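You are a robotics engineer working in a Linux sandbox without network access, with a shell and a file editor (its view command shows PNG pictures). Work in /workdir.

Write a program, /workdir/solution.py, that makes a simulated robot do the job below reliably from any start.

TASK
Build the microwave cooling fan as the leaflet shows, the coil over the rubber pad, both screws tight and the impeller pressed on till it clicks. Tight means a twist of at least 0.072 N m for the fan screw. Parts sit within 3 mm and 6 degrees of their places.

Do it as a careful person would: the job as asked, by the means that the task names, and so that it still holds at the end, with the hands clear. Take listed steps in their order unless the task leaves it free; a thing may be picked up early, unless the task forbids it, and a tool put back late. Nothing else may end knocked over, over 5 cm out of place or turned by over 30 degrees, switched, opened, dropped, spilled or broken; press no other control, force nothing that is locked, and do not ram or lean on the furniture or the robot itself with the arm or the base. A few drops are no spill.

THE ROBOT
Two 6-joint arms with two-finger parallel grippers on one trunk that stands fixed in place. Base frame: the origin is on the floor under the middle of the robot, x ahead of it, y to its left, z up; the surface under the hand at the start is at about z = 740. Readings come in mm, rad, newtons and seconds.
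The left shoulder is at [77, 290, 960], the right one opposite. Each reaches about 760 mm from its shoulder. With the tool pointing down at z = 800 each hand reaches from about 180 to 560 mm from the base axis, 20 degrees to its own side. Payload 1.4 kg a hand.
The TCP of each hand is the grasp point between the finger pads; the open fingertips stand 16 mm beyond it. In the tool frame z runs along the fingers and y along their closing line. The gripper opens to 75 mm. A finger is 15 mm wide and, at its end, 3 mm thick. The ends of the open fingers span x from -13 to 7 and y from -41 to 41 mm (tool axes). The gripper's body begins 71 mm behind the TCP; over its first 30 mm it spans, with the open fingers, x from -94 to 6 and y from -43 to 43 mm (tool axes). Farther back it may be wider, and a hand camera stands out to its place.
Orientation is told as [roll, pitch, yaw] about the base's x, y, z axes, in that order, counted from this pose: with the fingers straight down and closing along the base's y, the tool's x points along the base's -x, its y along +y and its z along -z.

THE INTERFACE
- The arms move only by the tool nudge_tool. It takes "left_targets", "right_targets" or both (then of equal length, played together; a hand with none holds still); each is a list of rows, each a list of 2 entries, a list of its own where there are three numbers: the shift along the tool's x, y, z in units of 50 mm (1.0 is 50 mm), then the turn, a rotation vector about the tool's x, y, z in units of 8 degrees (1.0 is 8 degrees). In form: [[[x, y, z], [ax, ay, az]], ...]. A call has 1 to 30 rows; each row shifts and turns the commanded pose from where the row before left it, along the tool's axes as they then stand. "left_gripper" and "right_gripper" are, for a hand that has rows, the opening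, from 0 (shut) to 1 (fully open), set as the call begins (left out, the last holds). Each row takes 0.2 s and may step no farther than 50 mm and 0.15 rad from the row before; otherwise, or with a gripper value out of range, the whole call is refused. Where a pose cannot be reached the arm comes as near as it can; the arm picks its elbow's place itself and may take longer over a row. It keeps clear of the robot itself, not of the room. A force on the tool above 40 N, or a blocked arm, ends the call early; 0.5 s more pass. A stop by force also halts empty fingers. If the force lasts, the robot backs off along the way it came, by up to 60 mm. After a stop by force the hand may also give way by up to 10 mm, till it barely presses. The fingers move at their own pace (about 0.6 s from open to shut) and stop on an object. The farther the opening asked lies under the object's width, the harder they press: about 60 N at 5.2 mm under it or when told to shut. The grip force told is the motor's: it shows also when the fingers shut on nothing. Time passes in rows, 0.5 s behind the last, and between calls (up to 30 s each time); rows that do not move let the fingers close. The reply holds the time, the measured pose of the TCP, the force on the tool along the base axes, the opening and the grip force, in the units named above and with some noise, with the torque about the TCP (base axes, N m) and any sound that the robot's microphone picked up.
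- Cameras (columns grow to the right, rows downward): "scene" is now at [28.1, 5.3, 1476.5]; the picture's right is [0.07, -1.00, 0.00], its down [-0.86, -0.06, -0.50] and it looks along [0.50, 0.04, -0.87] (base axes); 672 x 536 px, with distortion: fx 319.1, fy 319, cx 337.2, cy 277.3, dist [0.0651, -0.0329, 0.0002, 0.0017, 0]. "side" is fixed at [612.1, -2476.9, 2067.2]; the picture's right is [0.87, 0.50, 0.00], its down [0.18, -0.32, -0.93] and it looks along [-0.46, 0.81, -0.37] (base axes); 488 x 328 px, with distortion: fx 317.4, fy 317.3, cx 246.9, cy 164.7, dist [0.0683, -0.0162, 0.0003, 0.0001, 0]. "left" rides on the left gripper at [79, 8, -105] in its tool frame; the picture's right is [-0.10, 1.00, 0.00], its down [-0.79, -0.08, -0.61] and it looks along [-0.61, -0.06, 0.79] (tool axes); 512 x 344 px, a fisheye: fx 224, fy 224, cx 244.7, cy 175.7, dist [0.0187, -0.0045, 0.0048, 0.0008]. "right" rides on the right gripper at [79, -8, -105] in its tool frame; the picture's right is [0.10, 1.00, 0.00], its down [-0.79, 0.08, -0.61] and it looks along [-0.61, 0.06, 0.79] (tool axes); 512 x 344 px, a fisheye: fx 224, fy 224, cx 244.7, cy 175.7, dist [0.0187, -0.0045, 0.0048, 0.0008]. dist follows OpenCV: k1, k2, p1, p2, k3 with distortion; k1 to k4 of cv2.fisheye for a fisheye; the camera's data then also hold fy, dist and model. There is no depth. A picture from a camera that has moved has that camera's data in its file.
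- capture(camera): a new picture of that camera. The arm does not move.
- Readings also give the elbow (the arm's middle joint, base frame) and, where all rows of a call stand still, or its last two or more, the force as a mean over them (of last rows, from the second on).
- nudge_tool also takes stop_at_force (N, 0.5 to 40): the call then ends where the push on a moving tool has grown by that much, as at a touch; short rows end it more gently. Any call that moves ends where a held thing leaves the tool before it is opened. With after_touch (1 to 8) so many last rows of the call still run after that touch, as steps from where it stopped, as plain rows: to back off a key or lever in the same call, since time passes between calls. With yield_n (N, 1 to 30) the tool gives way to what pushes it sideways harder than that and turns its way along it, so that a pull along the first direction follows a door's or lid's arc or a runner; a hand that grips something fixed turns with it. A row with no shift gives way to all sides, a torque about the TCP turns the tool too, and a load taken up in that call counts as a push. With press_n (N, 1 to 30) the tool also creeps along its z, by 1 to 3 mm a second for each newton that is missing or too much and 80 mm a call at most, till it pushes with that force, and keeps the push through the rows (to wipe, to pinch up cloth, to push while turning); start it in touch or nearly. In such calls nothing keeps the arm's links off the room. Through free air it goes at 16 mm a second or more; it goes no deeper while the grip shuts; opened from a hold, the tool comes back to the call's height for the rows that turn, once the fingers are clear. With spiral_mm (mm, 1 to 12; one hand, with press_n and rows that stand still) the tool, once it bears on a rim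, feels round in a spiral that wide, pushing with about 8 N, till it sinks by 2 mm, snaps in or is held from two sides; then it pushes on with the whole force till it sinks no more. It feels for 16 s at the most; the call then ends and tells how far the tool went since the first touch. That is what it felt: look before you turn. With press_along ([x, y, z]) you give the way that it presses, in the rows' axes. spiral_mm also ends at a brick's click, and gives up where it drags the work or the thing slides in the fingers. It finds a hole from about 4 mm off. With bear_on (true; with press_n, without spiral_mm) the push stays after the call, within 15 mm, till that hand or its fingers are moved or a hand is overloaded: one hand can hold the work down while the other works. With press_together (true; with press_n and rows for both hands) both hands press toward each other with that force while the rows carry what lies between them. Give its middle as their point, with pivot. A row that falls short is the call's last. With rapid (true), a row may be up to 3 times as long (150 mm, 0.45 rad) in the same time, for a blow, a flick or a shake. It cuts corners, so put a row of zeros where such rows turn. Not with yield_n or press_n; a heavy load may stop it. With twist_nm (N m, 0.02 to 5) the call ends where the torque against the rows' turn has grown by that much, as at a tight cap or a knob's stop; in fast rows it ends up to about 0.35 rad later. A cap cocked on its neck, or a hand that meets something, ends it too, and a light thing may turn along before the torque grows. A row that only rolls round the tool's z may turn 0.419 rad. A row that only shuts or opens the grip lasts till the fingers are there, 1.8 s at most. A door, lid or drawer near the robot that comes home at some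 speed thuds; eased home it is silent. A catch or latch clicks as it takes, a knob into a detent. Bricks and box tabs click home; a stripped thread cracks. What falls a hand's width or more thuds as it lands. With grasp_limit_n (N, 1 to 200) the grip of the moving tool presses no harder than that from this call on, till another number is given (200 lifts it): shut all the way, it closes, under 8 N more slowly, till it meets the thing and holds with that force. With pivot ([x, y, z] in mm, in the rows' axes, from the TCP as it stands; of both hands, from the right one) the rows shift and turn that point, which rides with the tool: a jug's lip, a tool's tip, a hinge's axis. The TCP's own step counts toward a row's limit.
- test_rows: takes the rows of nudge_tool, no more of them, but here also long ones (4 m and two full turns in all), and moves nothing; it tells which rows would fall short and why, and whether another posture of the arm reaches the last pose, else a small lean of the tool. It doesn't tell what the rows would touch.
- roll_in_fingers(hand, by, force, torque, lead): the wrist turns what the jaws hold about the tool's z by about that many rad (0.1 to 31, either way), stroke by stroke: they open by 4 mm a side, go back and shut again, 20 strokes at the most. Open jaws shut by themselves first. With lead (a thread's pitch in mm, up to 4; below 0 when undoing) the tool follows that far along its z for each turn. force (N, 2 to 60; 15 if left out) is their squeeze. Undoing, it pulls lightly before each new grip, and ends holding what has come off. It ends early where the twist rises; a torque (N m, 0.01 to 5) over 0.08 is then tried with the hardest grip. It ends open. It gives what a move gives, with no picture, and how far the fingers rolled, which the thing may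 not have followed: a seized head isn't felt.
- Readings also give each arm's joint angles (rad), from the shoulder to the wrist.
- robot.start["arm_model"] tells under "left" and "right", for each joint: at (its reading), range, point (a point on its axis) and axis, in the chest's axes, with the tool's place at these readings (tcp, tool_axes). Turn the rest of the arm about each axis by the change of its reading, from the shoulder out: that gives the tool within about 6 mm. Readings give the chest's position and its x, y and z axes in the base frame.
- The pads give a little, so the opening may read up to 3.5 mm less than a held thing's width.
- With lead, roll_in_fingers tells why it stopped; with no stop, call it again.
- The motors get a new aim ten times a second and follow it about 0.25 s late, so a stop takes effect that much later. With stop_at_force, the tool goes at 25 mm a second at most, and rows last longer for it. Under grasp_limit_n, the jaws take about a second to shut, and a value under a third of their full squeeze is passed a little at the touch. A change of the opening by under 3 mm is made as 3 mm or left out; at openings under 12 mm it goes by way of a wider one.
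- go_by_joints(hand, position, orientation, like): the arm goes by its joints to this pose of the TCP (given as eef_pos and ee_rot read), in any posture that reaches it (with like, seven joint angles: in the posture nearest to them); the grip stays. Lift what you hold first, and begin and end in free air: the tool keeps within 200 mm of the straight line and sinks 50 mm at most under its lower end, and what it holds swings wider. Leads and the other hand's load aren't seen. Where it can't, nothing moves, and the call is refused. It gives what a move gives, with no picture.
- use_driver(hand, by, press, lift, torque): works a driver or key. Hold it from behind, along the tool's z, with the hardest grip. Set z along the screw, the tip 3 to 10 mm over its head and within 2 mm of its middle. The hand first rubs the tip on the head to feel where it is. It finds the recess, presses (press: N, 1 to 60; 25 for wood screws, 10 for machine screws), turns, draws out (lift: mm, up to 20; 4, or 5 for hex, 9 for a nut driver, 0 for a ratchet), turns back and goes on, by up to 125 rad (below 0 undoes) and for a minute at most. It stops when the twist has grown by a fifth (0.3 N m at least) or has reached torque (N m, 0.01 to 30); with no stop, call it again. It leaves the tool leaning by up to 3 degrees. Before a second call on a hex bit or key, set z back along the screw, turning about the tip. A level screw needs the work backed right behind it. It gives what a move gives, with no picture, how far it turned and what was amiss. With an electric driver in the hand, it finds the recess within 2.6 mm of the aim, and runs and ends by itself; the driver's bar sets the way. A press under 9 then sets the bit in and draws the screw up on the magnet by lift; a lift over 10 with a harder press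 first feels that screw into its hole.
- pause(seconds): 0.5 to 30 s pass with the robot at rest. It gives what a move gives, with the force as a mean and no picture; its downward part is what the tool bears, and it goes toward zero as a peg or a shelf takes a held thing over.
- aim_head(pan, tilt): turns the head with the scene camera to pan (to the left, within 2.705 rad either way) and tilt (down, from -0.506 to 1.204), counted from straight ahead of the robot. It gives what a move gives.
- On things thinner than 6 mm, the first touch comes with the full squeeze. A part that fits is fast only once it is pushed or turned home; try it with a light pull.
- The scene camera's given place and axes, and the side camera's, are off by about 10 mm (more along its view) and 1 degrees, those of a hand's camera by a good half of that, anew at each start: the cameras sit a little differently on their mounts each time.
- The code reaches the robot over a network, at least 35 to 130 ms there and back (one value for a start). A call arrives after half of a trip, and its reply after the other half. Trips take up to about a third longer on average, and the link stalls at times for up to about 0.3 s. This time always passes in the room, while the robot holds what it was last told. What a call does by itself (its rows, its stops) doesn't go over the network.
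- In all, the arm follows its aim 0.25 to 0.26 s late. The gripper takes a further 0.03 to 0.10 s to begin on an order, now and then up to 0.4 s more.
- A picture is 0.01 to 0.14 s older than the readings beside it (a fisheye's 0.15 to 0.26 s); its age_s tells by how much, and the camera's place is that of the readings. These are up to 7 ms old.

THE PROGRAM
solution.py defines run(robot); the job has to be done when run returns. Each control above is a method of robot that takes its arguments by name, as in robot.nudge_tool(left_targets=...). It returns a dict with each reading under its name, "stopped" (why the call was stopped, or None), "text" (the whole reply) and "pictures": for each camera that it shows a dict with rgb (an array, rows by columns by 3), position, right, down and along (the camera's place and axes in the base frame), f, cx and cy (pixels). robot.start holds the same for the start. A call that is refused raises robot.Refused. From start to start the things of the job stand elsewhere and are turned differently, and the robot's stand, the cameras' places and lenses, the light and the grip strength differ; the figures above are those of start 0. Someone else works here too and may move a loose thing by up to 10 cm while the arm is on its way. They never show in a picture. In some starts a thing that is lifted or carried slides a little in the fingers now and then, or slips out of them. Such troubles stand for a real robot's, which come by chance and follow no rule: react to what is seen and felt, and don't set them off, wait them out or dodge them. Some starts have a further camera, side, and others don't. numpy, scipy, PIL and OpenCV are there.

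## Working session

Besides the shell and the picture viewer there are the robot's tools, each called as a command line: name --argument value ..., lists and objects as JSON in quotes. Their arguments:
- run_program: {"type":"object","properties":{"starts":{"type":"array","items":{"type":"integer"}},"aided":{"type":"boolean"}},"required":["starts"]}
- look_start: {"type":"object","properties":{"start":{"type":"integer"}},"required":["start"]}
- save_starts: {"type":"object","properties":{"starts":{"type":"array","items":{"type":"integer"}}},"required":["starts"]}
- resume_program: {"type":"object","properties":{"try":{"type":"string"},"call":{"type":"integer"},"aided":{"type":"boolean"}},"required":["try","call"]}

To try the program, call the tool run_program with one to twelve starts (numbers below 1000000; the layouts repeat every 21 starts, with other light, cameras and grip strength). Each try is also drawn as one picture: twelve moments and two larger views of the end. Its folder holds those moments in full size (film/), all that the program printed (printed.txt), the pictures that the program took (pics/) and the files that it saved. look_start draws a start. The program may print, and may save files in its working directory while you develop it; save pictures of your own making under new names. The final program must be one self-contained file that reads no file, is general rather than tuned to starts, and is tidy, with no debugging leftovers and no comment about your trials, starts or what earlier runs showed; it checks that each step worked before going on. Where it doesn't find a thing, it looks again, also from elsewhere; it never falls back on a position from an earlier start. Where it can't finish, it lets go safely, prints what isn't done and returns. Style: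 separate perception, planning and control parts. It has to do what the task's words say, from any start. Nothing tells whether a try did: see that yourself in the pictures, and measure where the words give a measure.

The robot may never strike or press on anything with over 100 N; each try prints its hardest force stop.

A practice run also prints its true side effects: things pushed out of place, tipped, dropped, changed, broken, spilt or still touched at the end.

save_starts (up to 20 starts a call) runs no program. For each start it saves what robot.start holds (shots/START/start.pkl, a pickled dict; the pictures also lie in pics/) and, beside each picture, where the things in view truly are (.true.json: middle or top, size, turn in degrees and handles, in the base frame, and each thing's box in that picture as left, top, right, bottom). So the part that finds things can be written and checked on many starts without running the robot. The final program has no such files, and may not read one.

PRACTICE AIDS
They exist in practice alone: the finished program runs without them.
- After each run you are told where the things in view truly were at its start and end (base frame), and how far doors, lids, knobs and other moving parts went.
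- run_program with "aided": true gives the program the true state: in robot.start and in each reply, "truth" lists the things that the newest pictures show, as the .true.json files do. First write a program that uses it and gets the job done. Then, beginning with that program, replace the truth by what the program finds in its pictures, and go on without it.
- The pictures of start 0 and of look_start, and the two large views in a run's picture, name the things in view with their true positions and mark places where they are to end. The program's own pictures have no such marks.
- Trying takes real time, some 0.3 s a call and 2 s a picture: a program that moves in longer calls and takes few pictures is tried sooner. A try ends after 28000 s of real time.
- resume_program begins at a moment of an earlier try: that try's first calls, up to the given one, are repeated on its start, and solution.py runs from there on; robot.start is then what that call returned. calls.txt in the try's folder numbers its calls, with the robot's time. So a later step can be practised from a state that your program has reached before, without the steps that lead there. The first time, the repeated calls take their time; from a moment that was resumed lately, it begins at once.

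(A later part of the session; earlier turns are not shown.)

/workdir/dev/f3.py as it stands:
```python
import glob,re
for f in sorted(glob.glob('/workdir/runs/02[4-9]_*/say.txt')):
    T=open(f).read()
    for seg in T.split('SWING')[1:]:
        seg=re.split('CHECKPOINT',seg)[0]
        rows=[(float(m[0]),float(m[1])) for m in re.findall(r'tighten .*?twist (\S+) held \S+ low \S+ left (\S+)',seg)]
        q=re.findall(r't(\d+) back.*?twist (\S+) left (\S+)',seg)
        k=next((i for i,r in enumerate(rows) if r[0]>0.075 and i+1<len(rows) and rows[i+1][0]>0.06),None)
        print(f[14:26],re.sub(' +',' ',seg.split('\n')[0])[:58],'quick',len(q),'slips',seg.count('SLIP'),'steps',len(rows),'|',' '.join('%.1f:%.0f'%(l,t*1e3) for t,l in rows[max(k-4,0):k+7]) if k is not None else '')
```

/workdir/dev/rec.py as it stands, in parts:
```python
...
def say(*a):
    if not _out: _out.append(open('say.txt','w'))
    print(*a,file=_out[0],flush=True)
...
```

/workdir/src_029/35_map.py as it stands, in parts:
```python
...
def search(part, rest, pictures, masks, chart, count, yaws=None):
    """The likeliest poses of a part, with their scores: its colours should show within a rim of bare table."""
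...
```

```bash
cd /workdir && python dev/f3.py 029 2>&1 | cut -c5-200 | sed 's/start//'
```

```text
211  right [-0.75 0.65] [-0.06 0. 2.76 2.79 0.7 ] quick 0 slips 2 steps 0 | 
211  right [-1.95 -0.85] [-0.06 -0.08 2.96 2.79 0.7 ] quick 0 slips 0 steps 0 | 
211  right [-0.75 0.65] [0. 0. 2.76 2.74 0.86] quick 0 slips 4 steps 0 | 
211  left [-1.95 -0.65] [-0.06 -0.08 2.92 2.81 0.54] quick 0 slips 1 steps 0 | 
211  right [-1.95 -0.75] [-0.06 -0.08 2.78 2.78 0.71] quick 0 slips 4 steps 0 | 
211  left [-1.95 -0.65] [-0.06 -0.08 2.92 2.86 0.57] quick 0 slips 1 steps 0 | 
211  right [0.75 1.95] [-0.06 0.08 2.99 2.64 0.96] quick 0 slips 4 steps 0 | 
211  right [0.65 1.95] [-0.06 0.08 2.81 2.65 0.95] quick 0 slips 4 steps 0 | 
211  right [-0.25 0.75] [-0.06 0.08 2.44 2.1 0.95] quick 0 slips 4 steps 0 | 
211  right [0.65 1.95] [-0.06 0.08 2.81 2.58 0.94] quick 0 slips 4 steps 0 | 
211  left [-0.45 0.65] [0.06 0. 2.54 1.18 0.59] quick 0 slips 4 steps 0 | 
211  left [-0.45 0.65] [0.06 0. 2.54 1.11 0.58] quick 0 slips 4 steps 0 | 
213  left [-1.95 -0.65] [-0.06 -0.08 2.82 2.7 0.75] quick 0 slips 4 steps 0 | 
213  left [0.85 1.95] [-0.06 0. 2.67 2.53 0.75] quick 0 slips 4 steps 0 | 
213  left [-0.65 0.75] [0. 0. 2.77 1.78 0.89] quick 0 slips 4 steps 0 | 
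213  right [-0.55 0.55] [0.06 0. 2.49 2.74 0.71] quick 0 slips 4 steps 0 | 
213  left [-1.95 -0.65] [-0.06 -0.08 2.82 2.73 0.74] quick 0 slips 4 steps 0 | 
213  left [-0.65 0.75] [0. 0. 2.77 1.78 0.89] quick 0 slips 4 steps 0 | 
219  left [-1.95 -0.65] [-0.06 -0.08 2.79 0.78 1.01] quick 0 slips 4 steps 0 | 
219  left [-1.95 -0.65] [-0.06 -0.08 2.79 0.82 1.01] quick 0 slips 2 steps 0 | 
219  right [-0.75 0.75] [0. 0. 2.7 1.89 0.77] quick 0 slips 4 steps 0 | 
219  left [-0.55 0.65] [0. 0. 2.89 2.67 0.91] quick 0 slips 0 steps 0 | 
219  right [-1.95 -0.85] [-0.06 0. 2.72 2.25 0.61] quick 0 slips 1 steps 0 | 
233  right [0.7 1.8] [-0.06 0.08 2.84 3.05 0.94] quick 27 slips 2 steps 57 | 4.7:37 4.4:47 4.4:17 4.1:47 4.0:87 3.9:87 3.9:57 3.8:67 3.7:47 3.6:27 3.3:37
233  right [-0.7 0.7] [-0.06 0. 2.77 2.52 0.64] quick 6 slips 4 steps 0 | 
233  right [-0.7 0.7] [0. 0. 2.76 2.44 0.75] quick 0 slips 0 steps 0 | 
233  right [-0.7 0.7] [0. 0. 2.76 2.29 0.8 ] quick 3 slips 0 steps 0 | 
242  left [0.6 1.8] [-0.06 0.08 2.79 2.92 1.8 ] quick 24 slips 0 steps 78 | -3.1:37 -3.3:37 -3.6:37 -3.8:67 -3.9:87 -4.0:87 -4.0:47 -4.1:57 -4.2:47 -4.3:27 -4.5:147
242  right [-0.7 0.8] [0. 0. 2.7 2.5 0.76] quick 18 slips 2 steps 50 | -2.2:-11 -2.4:-1 -2.7:29 -3.0:-11 -3.2:139 -3.3:69 -3.4:129 -3.4:119 -3.5:39 -3.7:89 -3.8:99
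245  right [-1.8 -1. ] [ 0. -0.08 2.51 2.46 0.72] quick 37 slips 0 steps 51 | -2.9:42 -3.1:42 -3.2:2 -3.4:72 -3.5:82 -3.6:62 -3.7:142 -3.7:142 -3.8:112 -3.8:82
245  right [-0.4 0.5] [0.12 0. 2.19 4.9 0.58] quick 33 slips 2 steps 58 | -3.5:29 -3.5:39 -3.8:29 -4.0:19 -4.3:99 -4.3:69 -4.4:79 -4.5:109 -4.6:129 -4.6:169 -4.6:129
249  left [-0.5 0.1] [0.24 0.08 1.28 1.9 0.47] quick 59 slips 1 steps 5 | 
250  right [-0.7 0.8] [-0.06 0. 2.64 2.96 0.64] quick 19 slips 8 steps 52 | -2.9:54 -3.0:104 -3.1:14 -3.2:-56 -3.3:154 -3.4:164 -3.4:124 -3.5:104
250  right [-1.8 -0.7] [-0.06 -0.08 2.89 2.38 0.85] quick 27 slips 1 steps 58 | -4.3:23 -4.3:43 -4.4:73 -4.6:53 -4.7:123 -4.7:143 -4.7:113 -4.8:113
251  left [1. 1.8] [0. 0.08 2.41 2.79 0.68] quick 37 slips 5 steps 0 | 
251  right [-1.8 -0.9] [ 0. -0.08 2.27 3.02 0.66] quick 2 slips 3 steps 32 | 
251  left [1. 1.8] [0. 0.08 2.41 2.78 0.66] quick 0 slips 2 steps 16 | -1.7:3 -2.0:23 -2.0:63 -2.2:23 -2.4:103 -2.4:93 -2.5:23 -2.7:103 -2.8:143 -2.8:53 -2.9:83
251  left [-0.4 0.3] [0.12 0. 2.24 2.49 0.55] quick 42 slips 5 steps 32 | 
255  left [-1.8 -0.7] [-0.06 -0.08 2.83 2.26 0.76] quick 26 slips 4 steps 36 | 
255  left [-1.8 -0.7] [-0.06 -0.08 2.83 2.26 0.76] quick 0 slips 3 steps 0 | 
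255  right [-0.7 0.7] [0. 0. 2.76 1.87 0.56] quick 0 slips 0 steps 11 | -2.0:63 -2.1:73 -2.2:73 -2.3:63 -2.5:103 -2.5:93 -2.5:123 -2.6:73 -2.7:163 -2.8:133 -2.8:133
255  left [-0.7 0.7] [0. 0. 2.74 2.41 0.76] quick 20 slips 0 steps 48 | -2.7:5 -3.0:55 -3.1:95 -3.2:-65 -3.4:125 -3.5:135 -3.5:135 -3.6:65
257  left [-0.6 0.7] [0. 0. 2.88 1.83 1.06] quick 22 slips 0 steps 46 | -2.2:-14 -2.3:16 -2.6:36 -2.8:56 -2.9:76 -3.0:96 -3.1:116 -3.1:146 -3.2:116 -3.2:96
257  right [-0.8 0.7] [0. 0. 2.67 2.09 1.37] quick 19 slips 0 steps 44 | -2.4:16 -2.6:46 -2.7:56 -2.9:46 -3.0:86 -3.0:126 -3.1:126 -3.1:156 -3.2:146
258  left [-0.6 0.3] [0.06 0. 2.58 2.14 0.8 ] quick 32 slips 1 steps 44 | -2.3:22 -2.6:72 -2.7:62 -2.8:72 -2.9:92 -2.9:162 -3.0:142 -3.0:152
258  left [-0.4 0.3] [0.18 0. 1.95 4.82 0.64] quick 13 slips 7 steps 0 | 
258  left [-0.4 0.3] [0.18 0. 1.95 5.1 0.63] quick 5 slips 0 steps 0 | 
268  left [-0.4 0.4] [0.12 0. 2.32 4.47 0.52] quick 20 slips 3 steps 0 | 
268  left [-0.4 0.4] [0.18 0. 1.8 3.34 0.67] quick 14 slips 4 steps 0 | 
268  left [-0.4 0.4] [0.18 0. 1.8 3.22 0.67] quick 1 slips 0 steps 74 | -3.6:30 -3.9:30 -3.9:20 -4.2:40 -4.3:80 -4.4:70 -4.6:80 -4.7:80 -4.7:70 -4.8:70 -5.0:100
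268  left [1. 1.8] [0. 0.08 2.52 3.25 0.62] quick 15 slips 1 steps 0 | 
268  left [1. 1.8] [0. 0.08 2.52 3.38 0.62] quick 22 slips 0 steps 38 | 
294  right [-0.3 0.5] [0.06 0. 2.55 2.12 0.78] quick 48 slips 0 steps 4 | 
294  right [-0.3 0.4] [0.12 0. 2.23 2.06 0.92] quick 0 slips 0 steps 13 | -0.5:63 -0.7:23 -0.9:43 -1.0:93 -1.1:93 -1.1:83 -1.2:83 -1.3:113 -1.3:83 -1.4:143
294  right [-0.5 0.4] [0.12 0. 2.23 1.88 0.72] quick 27 slips 0 steps 0 | 
294  right [-0.5 0.4] [0.12 0. 2.23 1.84 0.74] quick 0 slips 0 steps 0 | 
294  right [-0.5 0.4] [0.12 0. 2.23 1.83 0.74] quick 14 slips 0 steps 4 | 
294  right [-0.5 0.4] [0.12 0. 2.23 1.89 0.74] quick 0 slips 0 steps 4 | 
294  right [-0.5 0.4] [0.12 0. 2.23 1.87 0.74] quick 0 slips 0 steps 0 | 
294  right [-0.4 0.3] [0.18 0. 1.98 1.15 0.84] quick 0 slips 0 steps 0 | 
294  right [-0.4 0.3] [0.18 0. 1.98 1.09 0.9 ] quick 0 slips 0 steps 0 | 
294  right [-0.4 0.3] [0.18 0. 1.98 1.16 0.89] quick 0 slips 0 steps 0 | 
296  right [0.7 2. ] [-0.06 0.08 2.87 3. 0.94] quick 28 slips 0 steps 17 | 0.3:7 0.0:47 -0.1:37 -0.2:47 -0.3:77 -0.4:77 -0.5:77 -0.6:37 -0.9:77 -1.0:147 -1.0:147
296  right [-0.7 0.7] [0. 0. 2.77 2.15 0.85] quick 25 slips 0 steps 23 | -1.5:56 -1.6:36 -1.9:46 -1.9:56 -2.0:76 -2.2:66 -2.3:116 -2.3:76 -2.4:146 -2.5:126 -2.5:136
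300  left [-0.6 0.3] [0.06 0. 2.57 2.43 0.81] quick 44 slips 0 steps 17 | -0.8:33 -1.1:53 -1.2:73 -1.3:63 -1.4:103 -1.4:103 -1.5:43 -1.6:133 -1.6:113 -1.7:103 -1.7:103
308  right [-0.2 0.6] [0.06 0. 2.53 2.23 0.88] quick 47 slips 0 steps 10 | 0.5:26 0.2:66 0.1:56 -0.0:96 -0.1:96 -0.1:56 -0.2:136 -0.3:126 -0.3:156 -0.4:116
308  right [-0.3 0.4] [0.18 0. 1.96 4.5 0.76] quick 19 slips 0 steps 0 | 
308  right [-0.3 0.4] [0.18 0. 1.96 4.54 0.76] quick 11 slips 0 steps 0 | 
308  right [-0.3 0.4] [0.18 0. 1.96 4.54 0.76] quick 17 slips 0 steps 0 | 
308  right [-0.3 0.4] [0.18 0. 1.96 4.55 0.76] quick 0 slips 0 steps 0 | 
308  right [-0.3 0.4] [0.24 0. 1.47 3.27 0.9 ] quick 1 slips 0 steps 0 | 
308  right [-0.3 0.4] [0.24 0. 1.47 3.28 0.9 ] quick 1 slips 0 steps 0 | 
308  right [-0.2 0.3] [0.3 0. 1.37 2.61 1.03] quick 0 slips 0 steps 0 | 
308  right [-0.2 0.3] [0.3 0. 1.37 2.61 1.03] quick 2 slips 0 steps 0 | 
310  left [-0.4 0.4] [0.18 0. 1.77 2.97 0.71] quick 49 slips 0 steps 14 | 0.7:37 0.5:57 0.3:37 0.1:107 0.0:97 0.0:37 -0.1:-13 -0.3:117 -0.3:107 -0.4:77
310  left [-0.4 0.4] [0.12 0. 2.29 1.84 0.96] quick 48 slips 0 steps 12 | -0.1:35 -0.1:15 -0.4:65 -0.5:75 -0.6:155 -0.7:125 -0.7:155 -0.7:95
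312  left [-0.5 0. ] [0.3 0.08 0.88 1.69 0.69] quick 43 slips 0 steps 8 | 
312  left [-0.4 0.1] [0.3 0.08 1.03 1.16 0.62] quick 2 slips 0 steps 0 | 
312  left [-0.4 0.1] [0.3 0.08 1.03 1.25 0.62] quick 1 slips 0 steps 0 | 
312  left [-0.4 0.1] [0.3 0.08 1.04 1.24 0.6 ] quick 30 slips 0 steps 0 | 
312  left [-0.4 0.1] [0.3 0.08 1.03 1.25 0.61] quick 2 slips 0 steps 0 | 
312  left [-0.5 0. ] [0.36 0.08 0.39 0.79 0.78] quick 3 slips 0 steps 5 | 
312  right [0. 0.5] [ 0.3 -0.08 0.97 1.02 0.43] quick 2 slips 0 steps 5 | 0.4:80 0.3:180 0.2:-10 -0.0:120 -0.1:160
312  right [-0.3 0.3] [0.24 0. 1.66 3.05 0.79] quick 59 slips 0 steps 0 | 
312  right [-0.3 0.3] [0.24 0. 1.66 3.04 0.72] quick 1 slips 0 steps 0 | 
312  left [-0.3 0.3] [0.24 0. 1.62 3.29 0.89] quick 0 slips 0 steps 0 | 
312  right [-0.3 0.3] [0.24 0. 1.66 3.02 0.73] quick 0 slips 0 steps 0 | 
312  left [-0.3 0.3] [0.24 0. 1.62 3.3 0.9 ] quick 0 slips 0 steps 0 | 
312  right [-0.3 0.3] [0.3 0. 1.2 3.71 0.88] quick 2 slips 0 steps 0 | 
312  left [-0.3 0.3] [0.3 0. 1.15 4.02 1.02] quick 0 slips 0 steps 0 | 
312  right [-0.3 0.3] [0.3 0. 1.2 3.73 0.88] quick 0 slips 0 steps 0 | 
313  right [-0.7 0.8] [0. 0. 2.69 2.25 0.8 ] quick 23 slips 0 steps 25 | -1.0:58 -1.2:48 -1.3:58 -1.4:58 -1.5:78 -1.6:118 -1.7:78 -1.8:88 -1.9:38 -1.9:58 -2.0:138
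313  right [-2. -0.7] [-0.06 -0.08 2.9 2.99 0.93] quick 27 slips 0 steps 26 | -1.5:29 -1.8:79 -1.9:29 -2.1:39 -2.3:129 -2.4:129 -2.4:79 -2.5:19 -2.7:99 -2.7:59 -2.9:99
314  left [-0.4 0.5] [0.12 0. 2.23 1.49 0.96] quick 42 slips 0 steps 13 | -0.8:71 -0.9:91 -0.9:51 -1.0:-69 -1.2:121 -1.3:111 -1.3:111 -1.3:121 -1.4:141
314  right [-0.4 0.4] [0.12 0. 2.31 1.01 0.98] quick 0 slips 0 steps 5 | -1.4:120 -1.5:140 -1.5:60 -1.6:60 -1.6:170
314  right [-0.1 0.6] [ 0.18 -0.08 1.49 1.94 0.79] quick 35 slips 0 steps 0 | 
314  right [-0.4 0.4] [0.12 0. 2.31 1.38 0.62] quick 13 slips 0 steps 0 | 
314  left [-0.3 0.3] [0.18 0. 2.04 1.22 0.74] quick 7 slips 0 steps 10 | 0.1:16 0.1:36 -0.2:16 -0.5:-14 -0.5:96 -0.5:106 -0.6:146 -0.6:26 -0.9:156
336  right [0.7 2. ] [-0.06 0.08 2.9 3. 1.02] quick 26 slips 0 steps 0 | 
336  right [0.7 2. ] [-0.06 0.08 2.9 2.99 1.02] quick 2 slips 0 steps 23 | -0.3:26 -0.5:56 -0.7:66 -0.8:46 -0.9:106 -0.9:76 -1.1:76 -1.2:66 -1.2:106 -1.3:96 -1.3:96
336  right [-0.8 0.7] [-0.06 0. 2.76 2.61 0.66] quick 24 slips 0 steps 25 | -1.7:50 -1.8:50 -1.9:60 -2.0:50 -2.2:140 -2.2:170 -2.3:50 -2.4:40 -2.5:70 -2.6:80 -2.6:110
338  right [0.7 2. ] [-0.06 0.08 2.87 2.93 0.94] quick 28 slips 0 steps 27 | -0.7:53 -0.8:33 -1.0:33 -1.3:13 -1.3:83 -1.4:133 -1.5:83 -1.6:153 -1.7:173 -1.7:93 -1.8:53
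338  right [-0.8 0.8] [-0.06 0. 2.64 2.29 0.68] quick 22 slips 0 steps 18 | -1.9:75 -2.0:25 -2.3:125 -2.3:25 -2.6:135 -2.6:135 -2.7:115 -2.7:95
341  left [-0.7 0.8] [0. 0. 2.68 2.17 1.04] quick 24 slips 0 steps 15 | -0.7:12 -0.8:62 -0.9:62 -1.0:22 -1.3:92 -1.3:82 -1.5:162 -1.5:142 -1.5:172
341  left [-2. -0.7] [-0.06 -0.08 2.91 3.43 0.97] quick 29 slips 0 steps 11 | -0.6:59 -0.7:89 -0.7:19 -1.0:69 -1.0:109 -1.1:79 -1.2:169 -1.2:209
342  left [-2. -0.8] [-0.06 -0.08 2.84 2.72 1.07] quick 30 slips 0 steps 18 | -1.0:12 -1.2:42 -1.3:52 -1.5:22 -1.5:82 -1.6:102 -1.7:82 -1.8:142 -1.8:152 -1.9:92 -1.9:82
342  left [-0.8 0.7] [0. 0. 2.7 2.17 0.85] quick 23 slips 0 steps 18 | -0.8:24 -1.0:34 -1.3:54 -1.4:24 -1.7:124 -1.7:134 -1.8:114 -1.8:134
344  left [-0.7 0.7] [0. 0. 2.77 2.52 0.79] quick 24 slips 0 steps 20 | -1.6:50 -1.7:60 -1.8:100 -1.9:30 -2.1:150 -2.2:160 -2.2:160 -2.3:170 -2.3:140
344  left [-2. -0.7] [-0.06 -0.08 2.88 2.52 0.93] quick 27 slips 0 steps 22 | -2.1:44 -2.2:64 -2.3:24 -2.6:74 -2.7:124 -2.7:84 -2.8:174 -2.9:54 -3.0:34 -3.3:214
347  left [0.7 2. ] [-0.06 0.08 3. 2.84 1.81] quick 27 slips 0 steps 20 | -0.8:65 -0.9:55 -1.0:35 -1.3:25 -1.5:85 -1.6:85 -1.6:135 -1.6:115 -1.7:115 -1.7:95
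347  left [-0.8 0.6] [0. 0. 2.77 2.42 1.72] quick 26 slips 0 steps 2 | 
347  right [-0.7 0.8] [0. 0. 2.67 2.55 0.76] quick 0 slips 0 steps 20 | -1.3:43 -1.5:33 -1.7:73 -1.9:73 -2.0:103 -2.0:113 -2.1:113 -2.1:163 -2.1:173
348  left [-0.6 0.8] [0. 0. 2.7 2.16 0.65] quick 25 slips 0 steps 16 | -0.4:22 -0.4:32 -0.7:22 -0.9:52 -1.1:112 -1.1:82 -1.2:102 -1.3:72 -1.4:152 -1.4:112 -1.5:122
348  left [-2. -0.7] [-0.06 -0.08 2.86 2.77 0.67] quick 29 slips 0 steps 15 | -1.1:38 -1.3:57 -1.4:78 -1.5:57 -1.7:128 -1.7:78 -1.8:168 -1.9:108 -1.9:108
350  right [-2. -0.9] [-0.06 -0.08 3.38 2.2 1.09] quick 33 slips 0 steps 25 | -1.1:2 -1.2:62 -1.3:32 -1.5:22 -1.8:82 -1.9:82 -2.0:72 -2.1:62 -2.2:112 -2.2:52 -2.3:42
350  right [-0.7 0.8] [0. 0. 2.71 3.85 0.87] quick 24 slips 0 steps 22 | -1.1:35 -1.3:25 -1.6:55 -1.7:35 -1.9:105 -2.0:85 -2.0:125 -2.0:105 -2.1:155 -2.1:125 -2.2:85
351  right [0.7 2. ] [-0.06 0.08 2.82 3.29 1.6 ] quick 29 slips 0 steps 13 | -0.7:50 -0.8:50 -0.9:90 -1.0:50 -1.1:80 -1.2:160 -1.3:80 -1.3:80 -1.3:90
351  right [-0.7 0.7] [-0.06 0. 2.77 2.46 1.53] quick 24 slips 0 steps 17 | -1.1:-16 -1.4:4 -1.6:34 -1.9:74 -2.0:144 -2.1:154 -2.1:164 -2.2:204
353  left [0.7 2. ] [-0.06 0.08 2.79 3.04 1.23] quick 27 slips 0 steps 23 | -1.1:43 -1.2:33 -1.4:53 -1.5:53 -1.6:103 -1.7:83 -1.8:143 -1.8:143 -1.9:103 -1.9:123
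353  left [-0.8 0.8] [-0.06 0. 2.66 2.39 0.93] quick 23 slips 0 steps 23 | -1.8:84 -1.8:34 -2.1:74 -2.2:54 -2.3:134 -2.3:134 -2.4:134 -2.5:64
```

```bash
cd /workdir && cat > dev/n5.py <<'E'
# last tightening steps per screw: true turn since (deg) : twist
import re,glob,sys
for f in sorted(glob.glob(f'/workdir/runs/{sys.argv[1]}*/say.txt')):
    seqs=[]
    for l in open(f):
        if 'SWING' in l: seqs.append([])
        m=re.search(r'tighten \[\d+\] (\[.*?\])? *roll (\S+) twist (\S+) held (\S+) low (\S+).*left \S+ (.*)',l)
        if m: seqs[-1].append((bool(m[1]),float(m[3]),[int(y) for y in re.findall(r'y(-?\d+)',m[6])]))
    for s in seqs:
        if len(s)<4: continue
        out=''; w=lambda a:(a+180)%360-180
        s=s[-17:]; n=len(s[-1][2])
        if n:
            s=[x for x in s if len(x[2])==n]; k=max(range(n),key=lambda k:sum(abs(w(a[2][k]-b[2][k])) for a,b in zip(s,s[1:])))
        for new,t,y in s: out+=' %s%s:%d'%('| '*new,w(y[k]-s[-1][2][k]) if n else '',t*1000)
        print(f.split('start')[1][:3],out)
E
python dev/n5.py 029
```

```text
336  83:46 | 85:-4 72:26 58:56 51:66 44:46 38:106 36:76 29:76 22:66 | 19:106 16:96 14:96 12:76 6:136 | 2:106 0:116
336  107:10 92:30 77:30 62:-30 47:0 | 43:30 29:50 22:50 15:60 9:50 3:140 2:170 | 1:50 1:40 1:70 1:80 0:110
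338  57:43 51:53 45:33 33:33 21:13 | 17:83 12:133 10:83 7:153 5:173 | 4:93 4:53 4:63 4:23 1:173 | 1:103 0:73
338  138:-15 124:-5 110:-15 96:25 82:15 68:55 61:45 | 57:15 43:35 29:75 22:25 9:125 8:25 3:135 1:135 | 0:115 0:95
341  | 115:-8 102:12 88:32 73:42 66:32 52:62 45:12 | 41:62 35:62 27:22 13:92 11:82 4:162 | 2:142 0:172
341  | 76:19 62:-41 48:39 35:59 28:89 26:19 14:69 | 10:109 8:79 2:169 | 0:209
342  123:2 109:-18 95:22 81:32 | 76:32 63:32 49:12 35:42 28:52 21:22 | 18:82 11:102 9:82 3:142 1:152 | 1:92 0:82
342  154:14 140:14 125:14 111:54 104:4 90:14 | 86:44 79:24 65:54 57:24 43:34 28:54 21:24 7:124 5:134 | 2:114 0:134
344  130:30 115:30 101:50 94:0 | 90:30 75:40 60:50 53:40 39:50 31:60 24:100 22:30 9:150 | 6:160 4:160 | 2:170 0:140
344  115:-26 | 110:-6 96:4 82:14 67:14 53:-6 38:24 | 34:44 28:64 21:24 12:74 8:124 6:84 3:174 | 2:54 2:34 0:214
347  114:5 100:-15 87:95 | 84:45 77:45 70:55 63:15 49:65 42:55 35:35 21:25 8:85 | 6:85 4:135 4:115 | 1:115 0:95
347  129:33 114:23 99:3 85:33 | 81:43 74:53 67:53 60:23 45:43 38:33 24:73 16:73 10:103 7:113 5:113 3:163 | 0:173
348  | 131:22 117:2 102:2 87:12 72:32 58:22 | 54:32 40:22 25:52 18:112 16:82 9:102 7:72 1:152 | 1:112 0:122
348  | 101:-3 88:-3 74:-3 60:8 46:27 | 43:27 32:38 21:57 16:78 12:57 7:128 6:78 1:168 | 1:108 0:108
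350  77:-8 63:2 | 59:62 52:32 39:22 24:82 18:82 11:72 4:62 | 4:112 3:52 3:42 3:72 2:152 1:132 | 1:112 0:132
350  128:-15 114:55 | 109:35 95:15 80:25 65:75 58:35 44:25 30:55 | 25:35 11:105 9:85 6:125 4:105 2:155 | 1:125 0:85
351  | 71:30 57:10 43:80 36:40 29:50 22:50 16:90 14:50 7:80 1:160 | 1:80 0:80 0:90
351  | 172:4 157:54 150:24 135:-36 120:4 105:-26 91:14 | 87:-16 72:-6 57:-16 42:4 28:34 13:74 7:144 | 4:154 3:164 | 0:204
353  102:23 | 98:63 91:43 84:33 70:43 63:53 56:13 42:43 35:33 22:53 | 18:53 12:103 9:83 3:143 1:143 | 1:103 0:123
353  111:4 | 106:34 92:44 85:44 78:24 64:14 51:14 37:24 | 36:14 22:84 20:34 10:74 10:54 6:134 3:134 | 1:134 0:64
```

```bash
cd /workdir && ls && wc -l src/*.py && cat build.sh && ls runs 2>/dev/null | tail -15
```

```text
build.sh
c1.pkl
c2.pkl
c3.pkl
claims
dev
dims.pkl
finger.pkl
imp.pkl
lay.py
mont.py
obs.pkl
pics
runs
screws.pkl
shots
solution.py
src
src_024
src_026
src_027
src_028
src_029
start0
store
t.py
v
   161 src/00_head.py
   103 src/10_kin.py
   131 src/20_shapes.py
    70 src/22_hand.py
   227 src/24_parts.py
   261 src/30_picture.py
   141 src/35_map.py
   114 src/40_calib.py
   298 src/45_bench.py
   407 src/50_plan.py
    69 src/55_swing.py
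   351 src/60_arm.py
   131 src/70_scout.py
   283 src/80_handle.py
   161 src/85_screw.py
   162 src/90_job.py
  3070 total
#!/bin/bash
# build.sh [dev files...]: concatenates the sources
rm -rf claims; mkdir claims
cat src/*.py "$@" > solution.py; python -c "import solution"
028_start329
028_start331
028_start333
028_start335
029_start336
029_start338
029_start341
029_start342
029_start344
029_start347
029_start348
029_start350
029_start351
029_start353
029_start354
```

```bash
cd /workdir && cat src/80_handle.py
```

```text
# ======================================================================
# Control: handling the parts
# ======================================================================

GAP = 5.0


def hover(crew, grasp):
    """Brings the fingers over a thing. Returns whether it lies as planned for."""
    arm, thing, planned = grasp.arm, grasp.thing, grasp.thing.frame
    crew.approach(arm, raised(arm.calibration, grasp.tool, PICK_HOVER), grasp.opening)
    if not crew.bench.follow(thing, arm.photograph(), (9, 24)):
        raise Gone(thing)
    change = to_twist(inverse(planned) @ thing.frame)
    return norm(change[3:]) < 0.2 and norm(change[:3]) < 13


def drag(bench, grasp, goal):
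    """Sets the shut fingers down behind a thing, and pulls it along the table to the goal."""
    arm, thing, tip = grasp.arm, grasp.thing, Hand.TIP * UP
    pull = (goal - thing.frame)[:3, 3] * (1, 1, 0)
    arm.land(arm.hover_for(grasp.tool, 14), tolerance=5)
    arm.dip(tip, apply(grasp.tool, tip)[2], 6.0)
    arm.ease()
    arm.glide(moved(arm.tool, pull), speed=40, free=False)
    thing.frame = moved(thing.frame, 0.9 * pull)
    arm.ease()
    arm.rise(PICK_HOVER)
    if not bench.follow(thing, arm.photograph(), (9, 24)):
        raise Gone(thing)


def haul(bench, grasp, goal):
    """Draws the base over the table by the post under the fingers."""
    arm, base = grasp.arm, bench.base
    take_hold(bench, grasp, 3.2)
    start = arm.tool
    bench.vacated.append(Thing(BASE, base.frame))
    try:
        arm.tow((goal - base.frame)[:3, 3] * (1, 1, 0))
    finally:
        arm.release(grasp.opening)
        base.frame = moved(base.frame, (arm.tool - start)[:3, 3] * (1, 1, 0))
    arm.rise(PICK_HOVER)
    post = shift(*grasp.grip.point)
    if bench.sight_base(arm.photograph(), turns=post @ turn(2, np.linspace(-0.8, 0.8, 41)) @ inverse(post)) is None:
        raise Gone(base)


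def take_hold(bench, grasp, tolerance):
    """Shuts the fingers on the thing under them, once they stand this near (mm) to the planned grip. Returns the load."""
    arm, thing, height = grasp.arm, grasp.thing, grasp.thing.frame[2, 3]
    for attempt in range(3):
        in_hand = close_in(bench, grasp, felt=attempt > 0 and grasp.on_table)
        error = apply(in_hand, grasp.grip.point) - apply(grasp.in_hand, grasp.grip.point)
        say('   ', now(), 'in hand error', error) #DBG
        is_near = norm(error * (1, 0.6, 0.6)) < tolerance + 0.8 * attempt
        if is_near:
            break
        arm.rise(16)
    thing.frame = moved(thing.frame, (height - thing.frame[2, 3]) * UP)
    if not is_near:
        raise Failed(f"the fingers do not come down round the {thing.part.name}")
    for squeeze in thing.part.squeezes:
        arm.grip(0, grasp_limit_n=squeeze)
        if arm.opening > grasp.span + 4:
            arm.ease()
            arm.grip(0)
    load = Load(thing.part, grasp.grip, grasp.grip.squared(in_hand), thing.frame)
    say('   ', now(), 'closed %.1f %.1f N'%(arm.opening, arm.squeeze), load.in_hand[:3,3]) #DBG
    if not load.least_opening < arm.opening < grasp.grip.width + 1.5 + 12 * bool(grasp.askew):
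        raise Failed(f"the fingers did not get hold of the {thing.part.name}")
    return load


def pick(bench, grasp, tolerance):
    """Takes up the thing under the fingers."""
    arm, thing, load = grasp.arm, grasp.thing, take_hold(bench, grasp, tolerance)
    bench.remove(thing)
    arm.take(load)
    arm.rise(PICK_HOVER - 6)
    say('   ', now(), 'lifted %.1f %.1f N'%(arm.opening, arm.squeeze), screws(arm.robot, 752)) #DBG
    if thing.part is SCREW:
        load.settle_screw(arm.photograph())


def close_in(bench, grasp, felt):
    """Brings the open fingers down round a thing. Returns its pose in the tool's frame.

    Once the table has been felt beside the thing, a picture from above would add nothing.
    """
    arm, thing = grasp.arm, grasp.thing
    arm.land(arm.hover_for(grasp.tool, GAP * grasp.on_table))
    if not felt:
        bench.follow(thing, arm.photograph())
    if arm.trim(grasp.tool, Hand.PAD, 1.0, level=not grasp.on_table) > 4 or not grasp.on_table:
        return inverse(arm.tool) @ thing.frame
    arm.dip(Hand.PAD, apply(grasp.tool, Hand.PAD)[2], 9.0)
    picture = arm.photograph()
    above = arm.lowest - Hand.lowest(grasp.tool, arm.opening)
    say('   ', now(), 'contact above %.1f'%above) #DBG
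    if abs(above) < 6:
        lesson = np.clip(0.65 * above, -2, 2)
        thing.frame = moved(along_ray(thing.frame, picture.camera[:3, 3], above), -lesson * UP)
        arm.calibration.lower(lesson)
    bench.follow(thing, picture)
    return inverse(arm.tool) @ thing.frame


def set_down(crew, arm, frame):
    """Puts the load on the table in this pose."""
    load = arm.load
    crew.approach(arm, moved(frame @ inverse(load.in_hand), PLACE_HOVER * UP))
    load.resight(arm.photograph())
    arm.glide(moved(frame @ inverse(load.in_hand), 1.0 * UP), speed=60, press=6.0)
    thing = load.at(arm.tool)
    thing.frame = moved(frame, (thing.frame - frame)[:3, 3] * (1, 1, 0))
    arm.release(arm.opening + 18)
    crew.bench.loose.append(thing)
    arm.rise(PICK_HOVER)


class Fitting:
    """Brings the load of an arm onto its guide, and down to its seat."""

    PRESS = 13.0
    # A picture tells distance poorly, so later tries aim this far beyond the guide or short of it.
    PROBES = (0.0, 0.0, 1.3, -1.3, 2.4, -2.4, 0.0)

    def __init__(self, crew, arm, slot, goal):
        self.crew, self.bench, self.arm, self.slot, self.load = crew, crew.bench, arm, slot, arm.load
        self.base = self.bench.base.frame
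        self.turned = (inverse(self.base) @ goal)[:3, :3]
        self.stage = slot

    def tool_for(self, point):
        """The hand's pose that has the part's origin at this point of the base's frame."""
        return self.base @ pose(self.turned, point) @ inverse(self.load.in_hand)

    @property
    def place(self):
        """Where the part's origin is in the base's frame."""
        return (inverse(self.base) @ self.arm.tool @ self.load.in_hand)[:3, 3]

    @property
    def depth(self):
        return self.stage.entry - self.place[2]

    @property
    def aside(self):
        """How far the part is off its guide's axis."""
        return (self.place - self.bench.entry(self.stage)) * (1, 1, 0)

    def look(self, first=False):
        picture = self.arm.photograph()
        self.load.resight(picture)
        held = self.load.at(picture.tool)
        self.base = self.bench.sight_base(picture, held, None if first else self.base)
        if self.base is None:
            raise Gone(self.bench.base)
        for thing in self.bench.built.values():
            if thing.part is self.stage.guide:
                self.bench.sight_built(picture, self.base, thing, held)
        say('   ', now(), 'look: off entry', self.place-self.bench.entry(self.stage), 'turn', (rotation_vector((inverse(self.base)@held.frame)[:3,:3]@self.turned.T)*1e3).round(), 'open %.1f'%self.arm.opening, screws(self.arm.robot)) #DBG
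        return picture

    def line_of_sight(self, picture):
        """From the camera to the part, in the base's frame."""
        return unit(self.place - apply(inverse(self.base), picture.camera[:3, 3]))

    def come_over(self):
        """Brings the part over the assembly."""
        self.crew.approach(self.arm, self.tool_for(self.bench.entry(self.slot) * (1, 1, 0) + (self.bench.top + PLACE_HOVER) * UP))
        self.look(first=True)

    def line_up(self, probe):
        """Brings the part just over its guide, as exactly as may be. Returns the hand's pose when the two meet."""
        arm, is_free = self.arm, self.stage is self.slot
        for attempt in range(3 if is_free else 1):
            if attempt:
                arm.rise(10)
            entry = self.bench.entry(self.stage)
            over = [self.tool_for(entry * (1, 1, 0) + (self.place[2] - 10) * UP)] * bool(self.depth < -32)
            move = arm.land if is_free else partial(arm.glide, free=False)
            move(*over, arm.hover_for(self.tool_for(entry), GAP), speed=60)
            beyond = unit(self.line_of_sight(self.look()) * (1, 1, 0))
            goal = self.tool_for(self.bench.entry(self.stage) + probe * beyond)
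            miss = arm.trim(goal, self.load.in_hand[:3, 3], 0.35, span=POST_X * self.slot.part.keyed)
            say('   ', now(), 'trim miss %.2f probe %.1f'%(miss, probe)) #DBG
            if miss < 1.5:
                break
        return goal

    def touch_down(self, goal, sunk):
        """Lowers the part onto its guide, and rubs it about unless it sinks this deep."""
        arm, origin = self.arm, self.load.in_hand[:3, 3]
        arm.dip(origin, apply(goal, origin)[2], self.PRESS)
        say('   ', now(), 'dip depth %.1f'%self.depth, self.aside[:2]) #DBG
        if self.depth < sunk:
            arm.rub()
            say('   ', now(), 'rub depth %.1f'%self.depth, self.aside[:2]) #DBG
        if 1.5 < self.depth < sunk:
            arm.dip(origin, apply(arm.tool, origin)[2], self.PRESS)
            arm.rub()
            say('   ', now(), 'rub again depth %.1f'%self.depth, self.aside[:2]) #DBG

    def learn_from_touch(self, picture):
        """The part rests on its guide, so an error in height tells that it is nearer or farther than thought."""
        ray = self.line_of_sight(picture)
        rise = min(self.depth, self.depth / 2) * ray[2] ** 2 / (ray[2] ** 2 + 0.12)
        most = 1.2 * abs(ray[2]) / max(norm(ray[:2]), 0.1)
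        held = along_ray(self.load.at(self.arm.tool).frame, picture.camera[:3, 3], np.clip(rise, -most, most))
        self.load.in_hand = inverse(self.arm.tool) @ held

    def engage(self, stage):
        """Feels for a guide, again and again till the part sinks onto it."""
        self.stage, part, (resting, sunk) = stage, stage.part, stage.depths
        for probe in self.PROBES:
            self.touch_down(self.line_up(probe), sunk)
            picture = self.look()
            centred = norm(self.aside) < (3.5 if part in (GROMMET, SCREW) else 5.5)
            if self.depth > sunk and centred and (part is not IMPELLER or self.press_home()):
                return
            if abs(self.depth) < resting:
                self.learn_from_touch(picture)
            elif 0 < self.depth < sunk and sunk > 4.7:
                sunk -= 0.6
            self.arm.rise(13 + max(self.depth, 0))
        raise Failed(f"the {part.name} does not go onto the {stage.guide.name}")

    def press_home(self):
        """Pushes ever harder while the part stays on its guide. Returns whether it has clicked."""
        arm, start = self.arm, self.aside
        arm.heard = ""
        with contextlib.suppress(Stopped):
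            for force in (10, 17, 21, 24, 27, 30):
                arm.push(force)
                say('   ', now(), 'push', force, self.place-self.slot.frame[:3,3], (rotation_vector((inverse(self.base)@self.load.at(arm.tool).frame)[:3,:3]@self.turned.T)*1e3).round(), arm.reply[arm.side+'_ft_force']) #DBG
                if arm.has_heard_click or norm(self.aside - start) > 7 or self.place[2] < self.slot.seat - 12:
                    break
        arm.ease(5)
        return arm.has_heard_click

    def seat(self):
        """Slides the part down its guide, shaking it free where it sticks. Returns whether it is home or will drop there."""
        arm, slot = self.arm, self.slot
        if slot.part in (SCREW, IMPELLER):
            return True
        arm.glide(self.tool_for(slot.frame[:3, 3] + self.aside - np.clip(self.aside, -1, 1) + UP), speed=50, press=7.0)
        for attempt in range(4):
            say('   ', now(), 'seat', self.place-slot.frame[:3,3], arm.reply[arm.side+'_ft_force']) #DBG
            if self.place[2] < slot.seat + (2.0 if slot.part is BLUE_BRIDGE else 4.0):
                return True
            arm.rub(3.0 + attempt)
            arm.push(6.0 if slot.part is BLUE_BRIDGE else 6.0 + 3 * attempt)
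        arm.ease()
        self.look()
        return self.place[2] < slot.seat + (10.0 if slot.part in (GROMMET, SPACER, COLLAR) else 3.3)

    def let_go(self):
        arm, slot = self.arm, self.slot
        say('   ', now(), 'let go at', self.place-slot.frame[:3,3]) #DBG
        self.bench.built[slot] = Thing(slot.part, slot.frame @ pose(self.turned if slot.part is IMPELLER else None))
        arm.release(self.load.grip.width + RELEASE_ROOM)
        arm.rise(max(TABLE_Z + self.bench.top + 12 - arm.lowest, 25))

    def run(self):
        """A part that leaves the fingers when it is on its guide may have dropped home, which a look will tell."""
        slot = self.slot
        self.come_over()
        try:
            for stage in filter(None, (slot, slot.then)):
                self.engage(stage)
            if not self.seat():
                raise Failed(f"the {slot.part.name} does not go home")
        except Slipped:
            say('   ', now(), 'SLIPPED ON GUIDE', self.place) #DBG
            if self.place[2] > slot.entry or slot.part is IMPELLER and not self.arm.has_heard_click:
                raise
        self.let_go()
        self.crew.confirm_built(slot)
```

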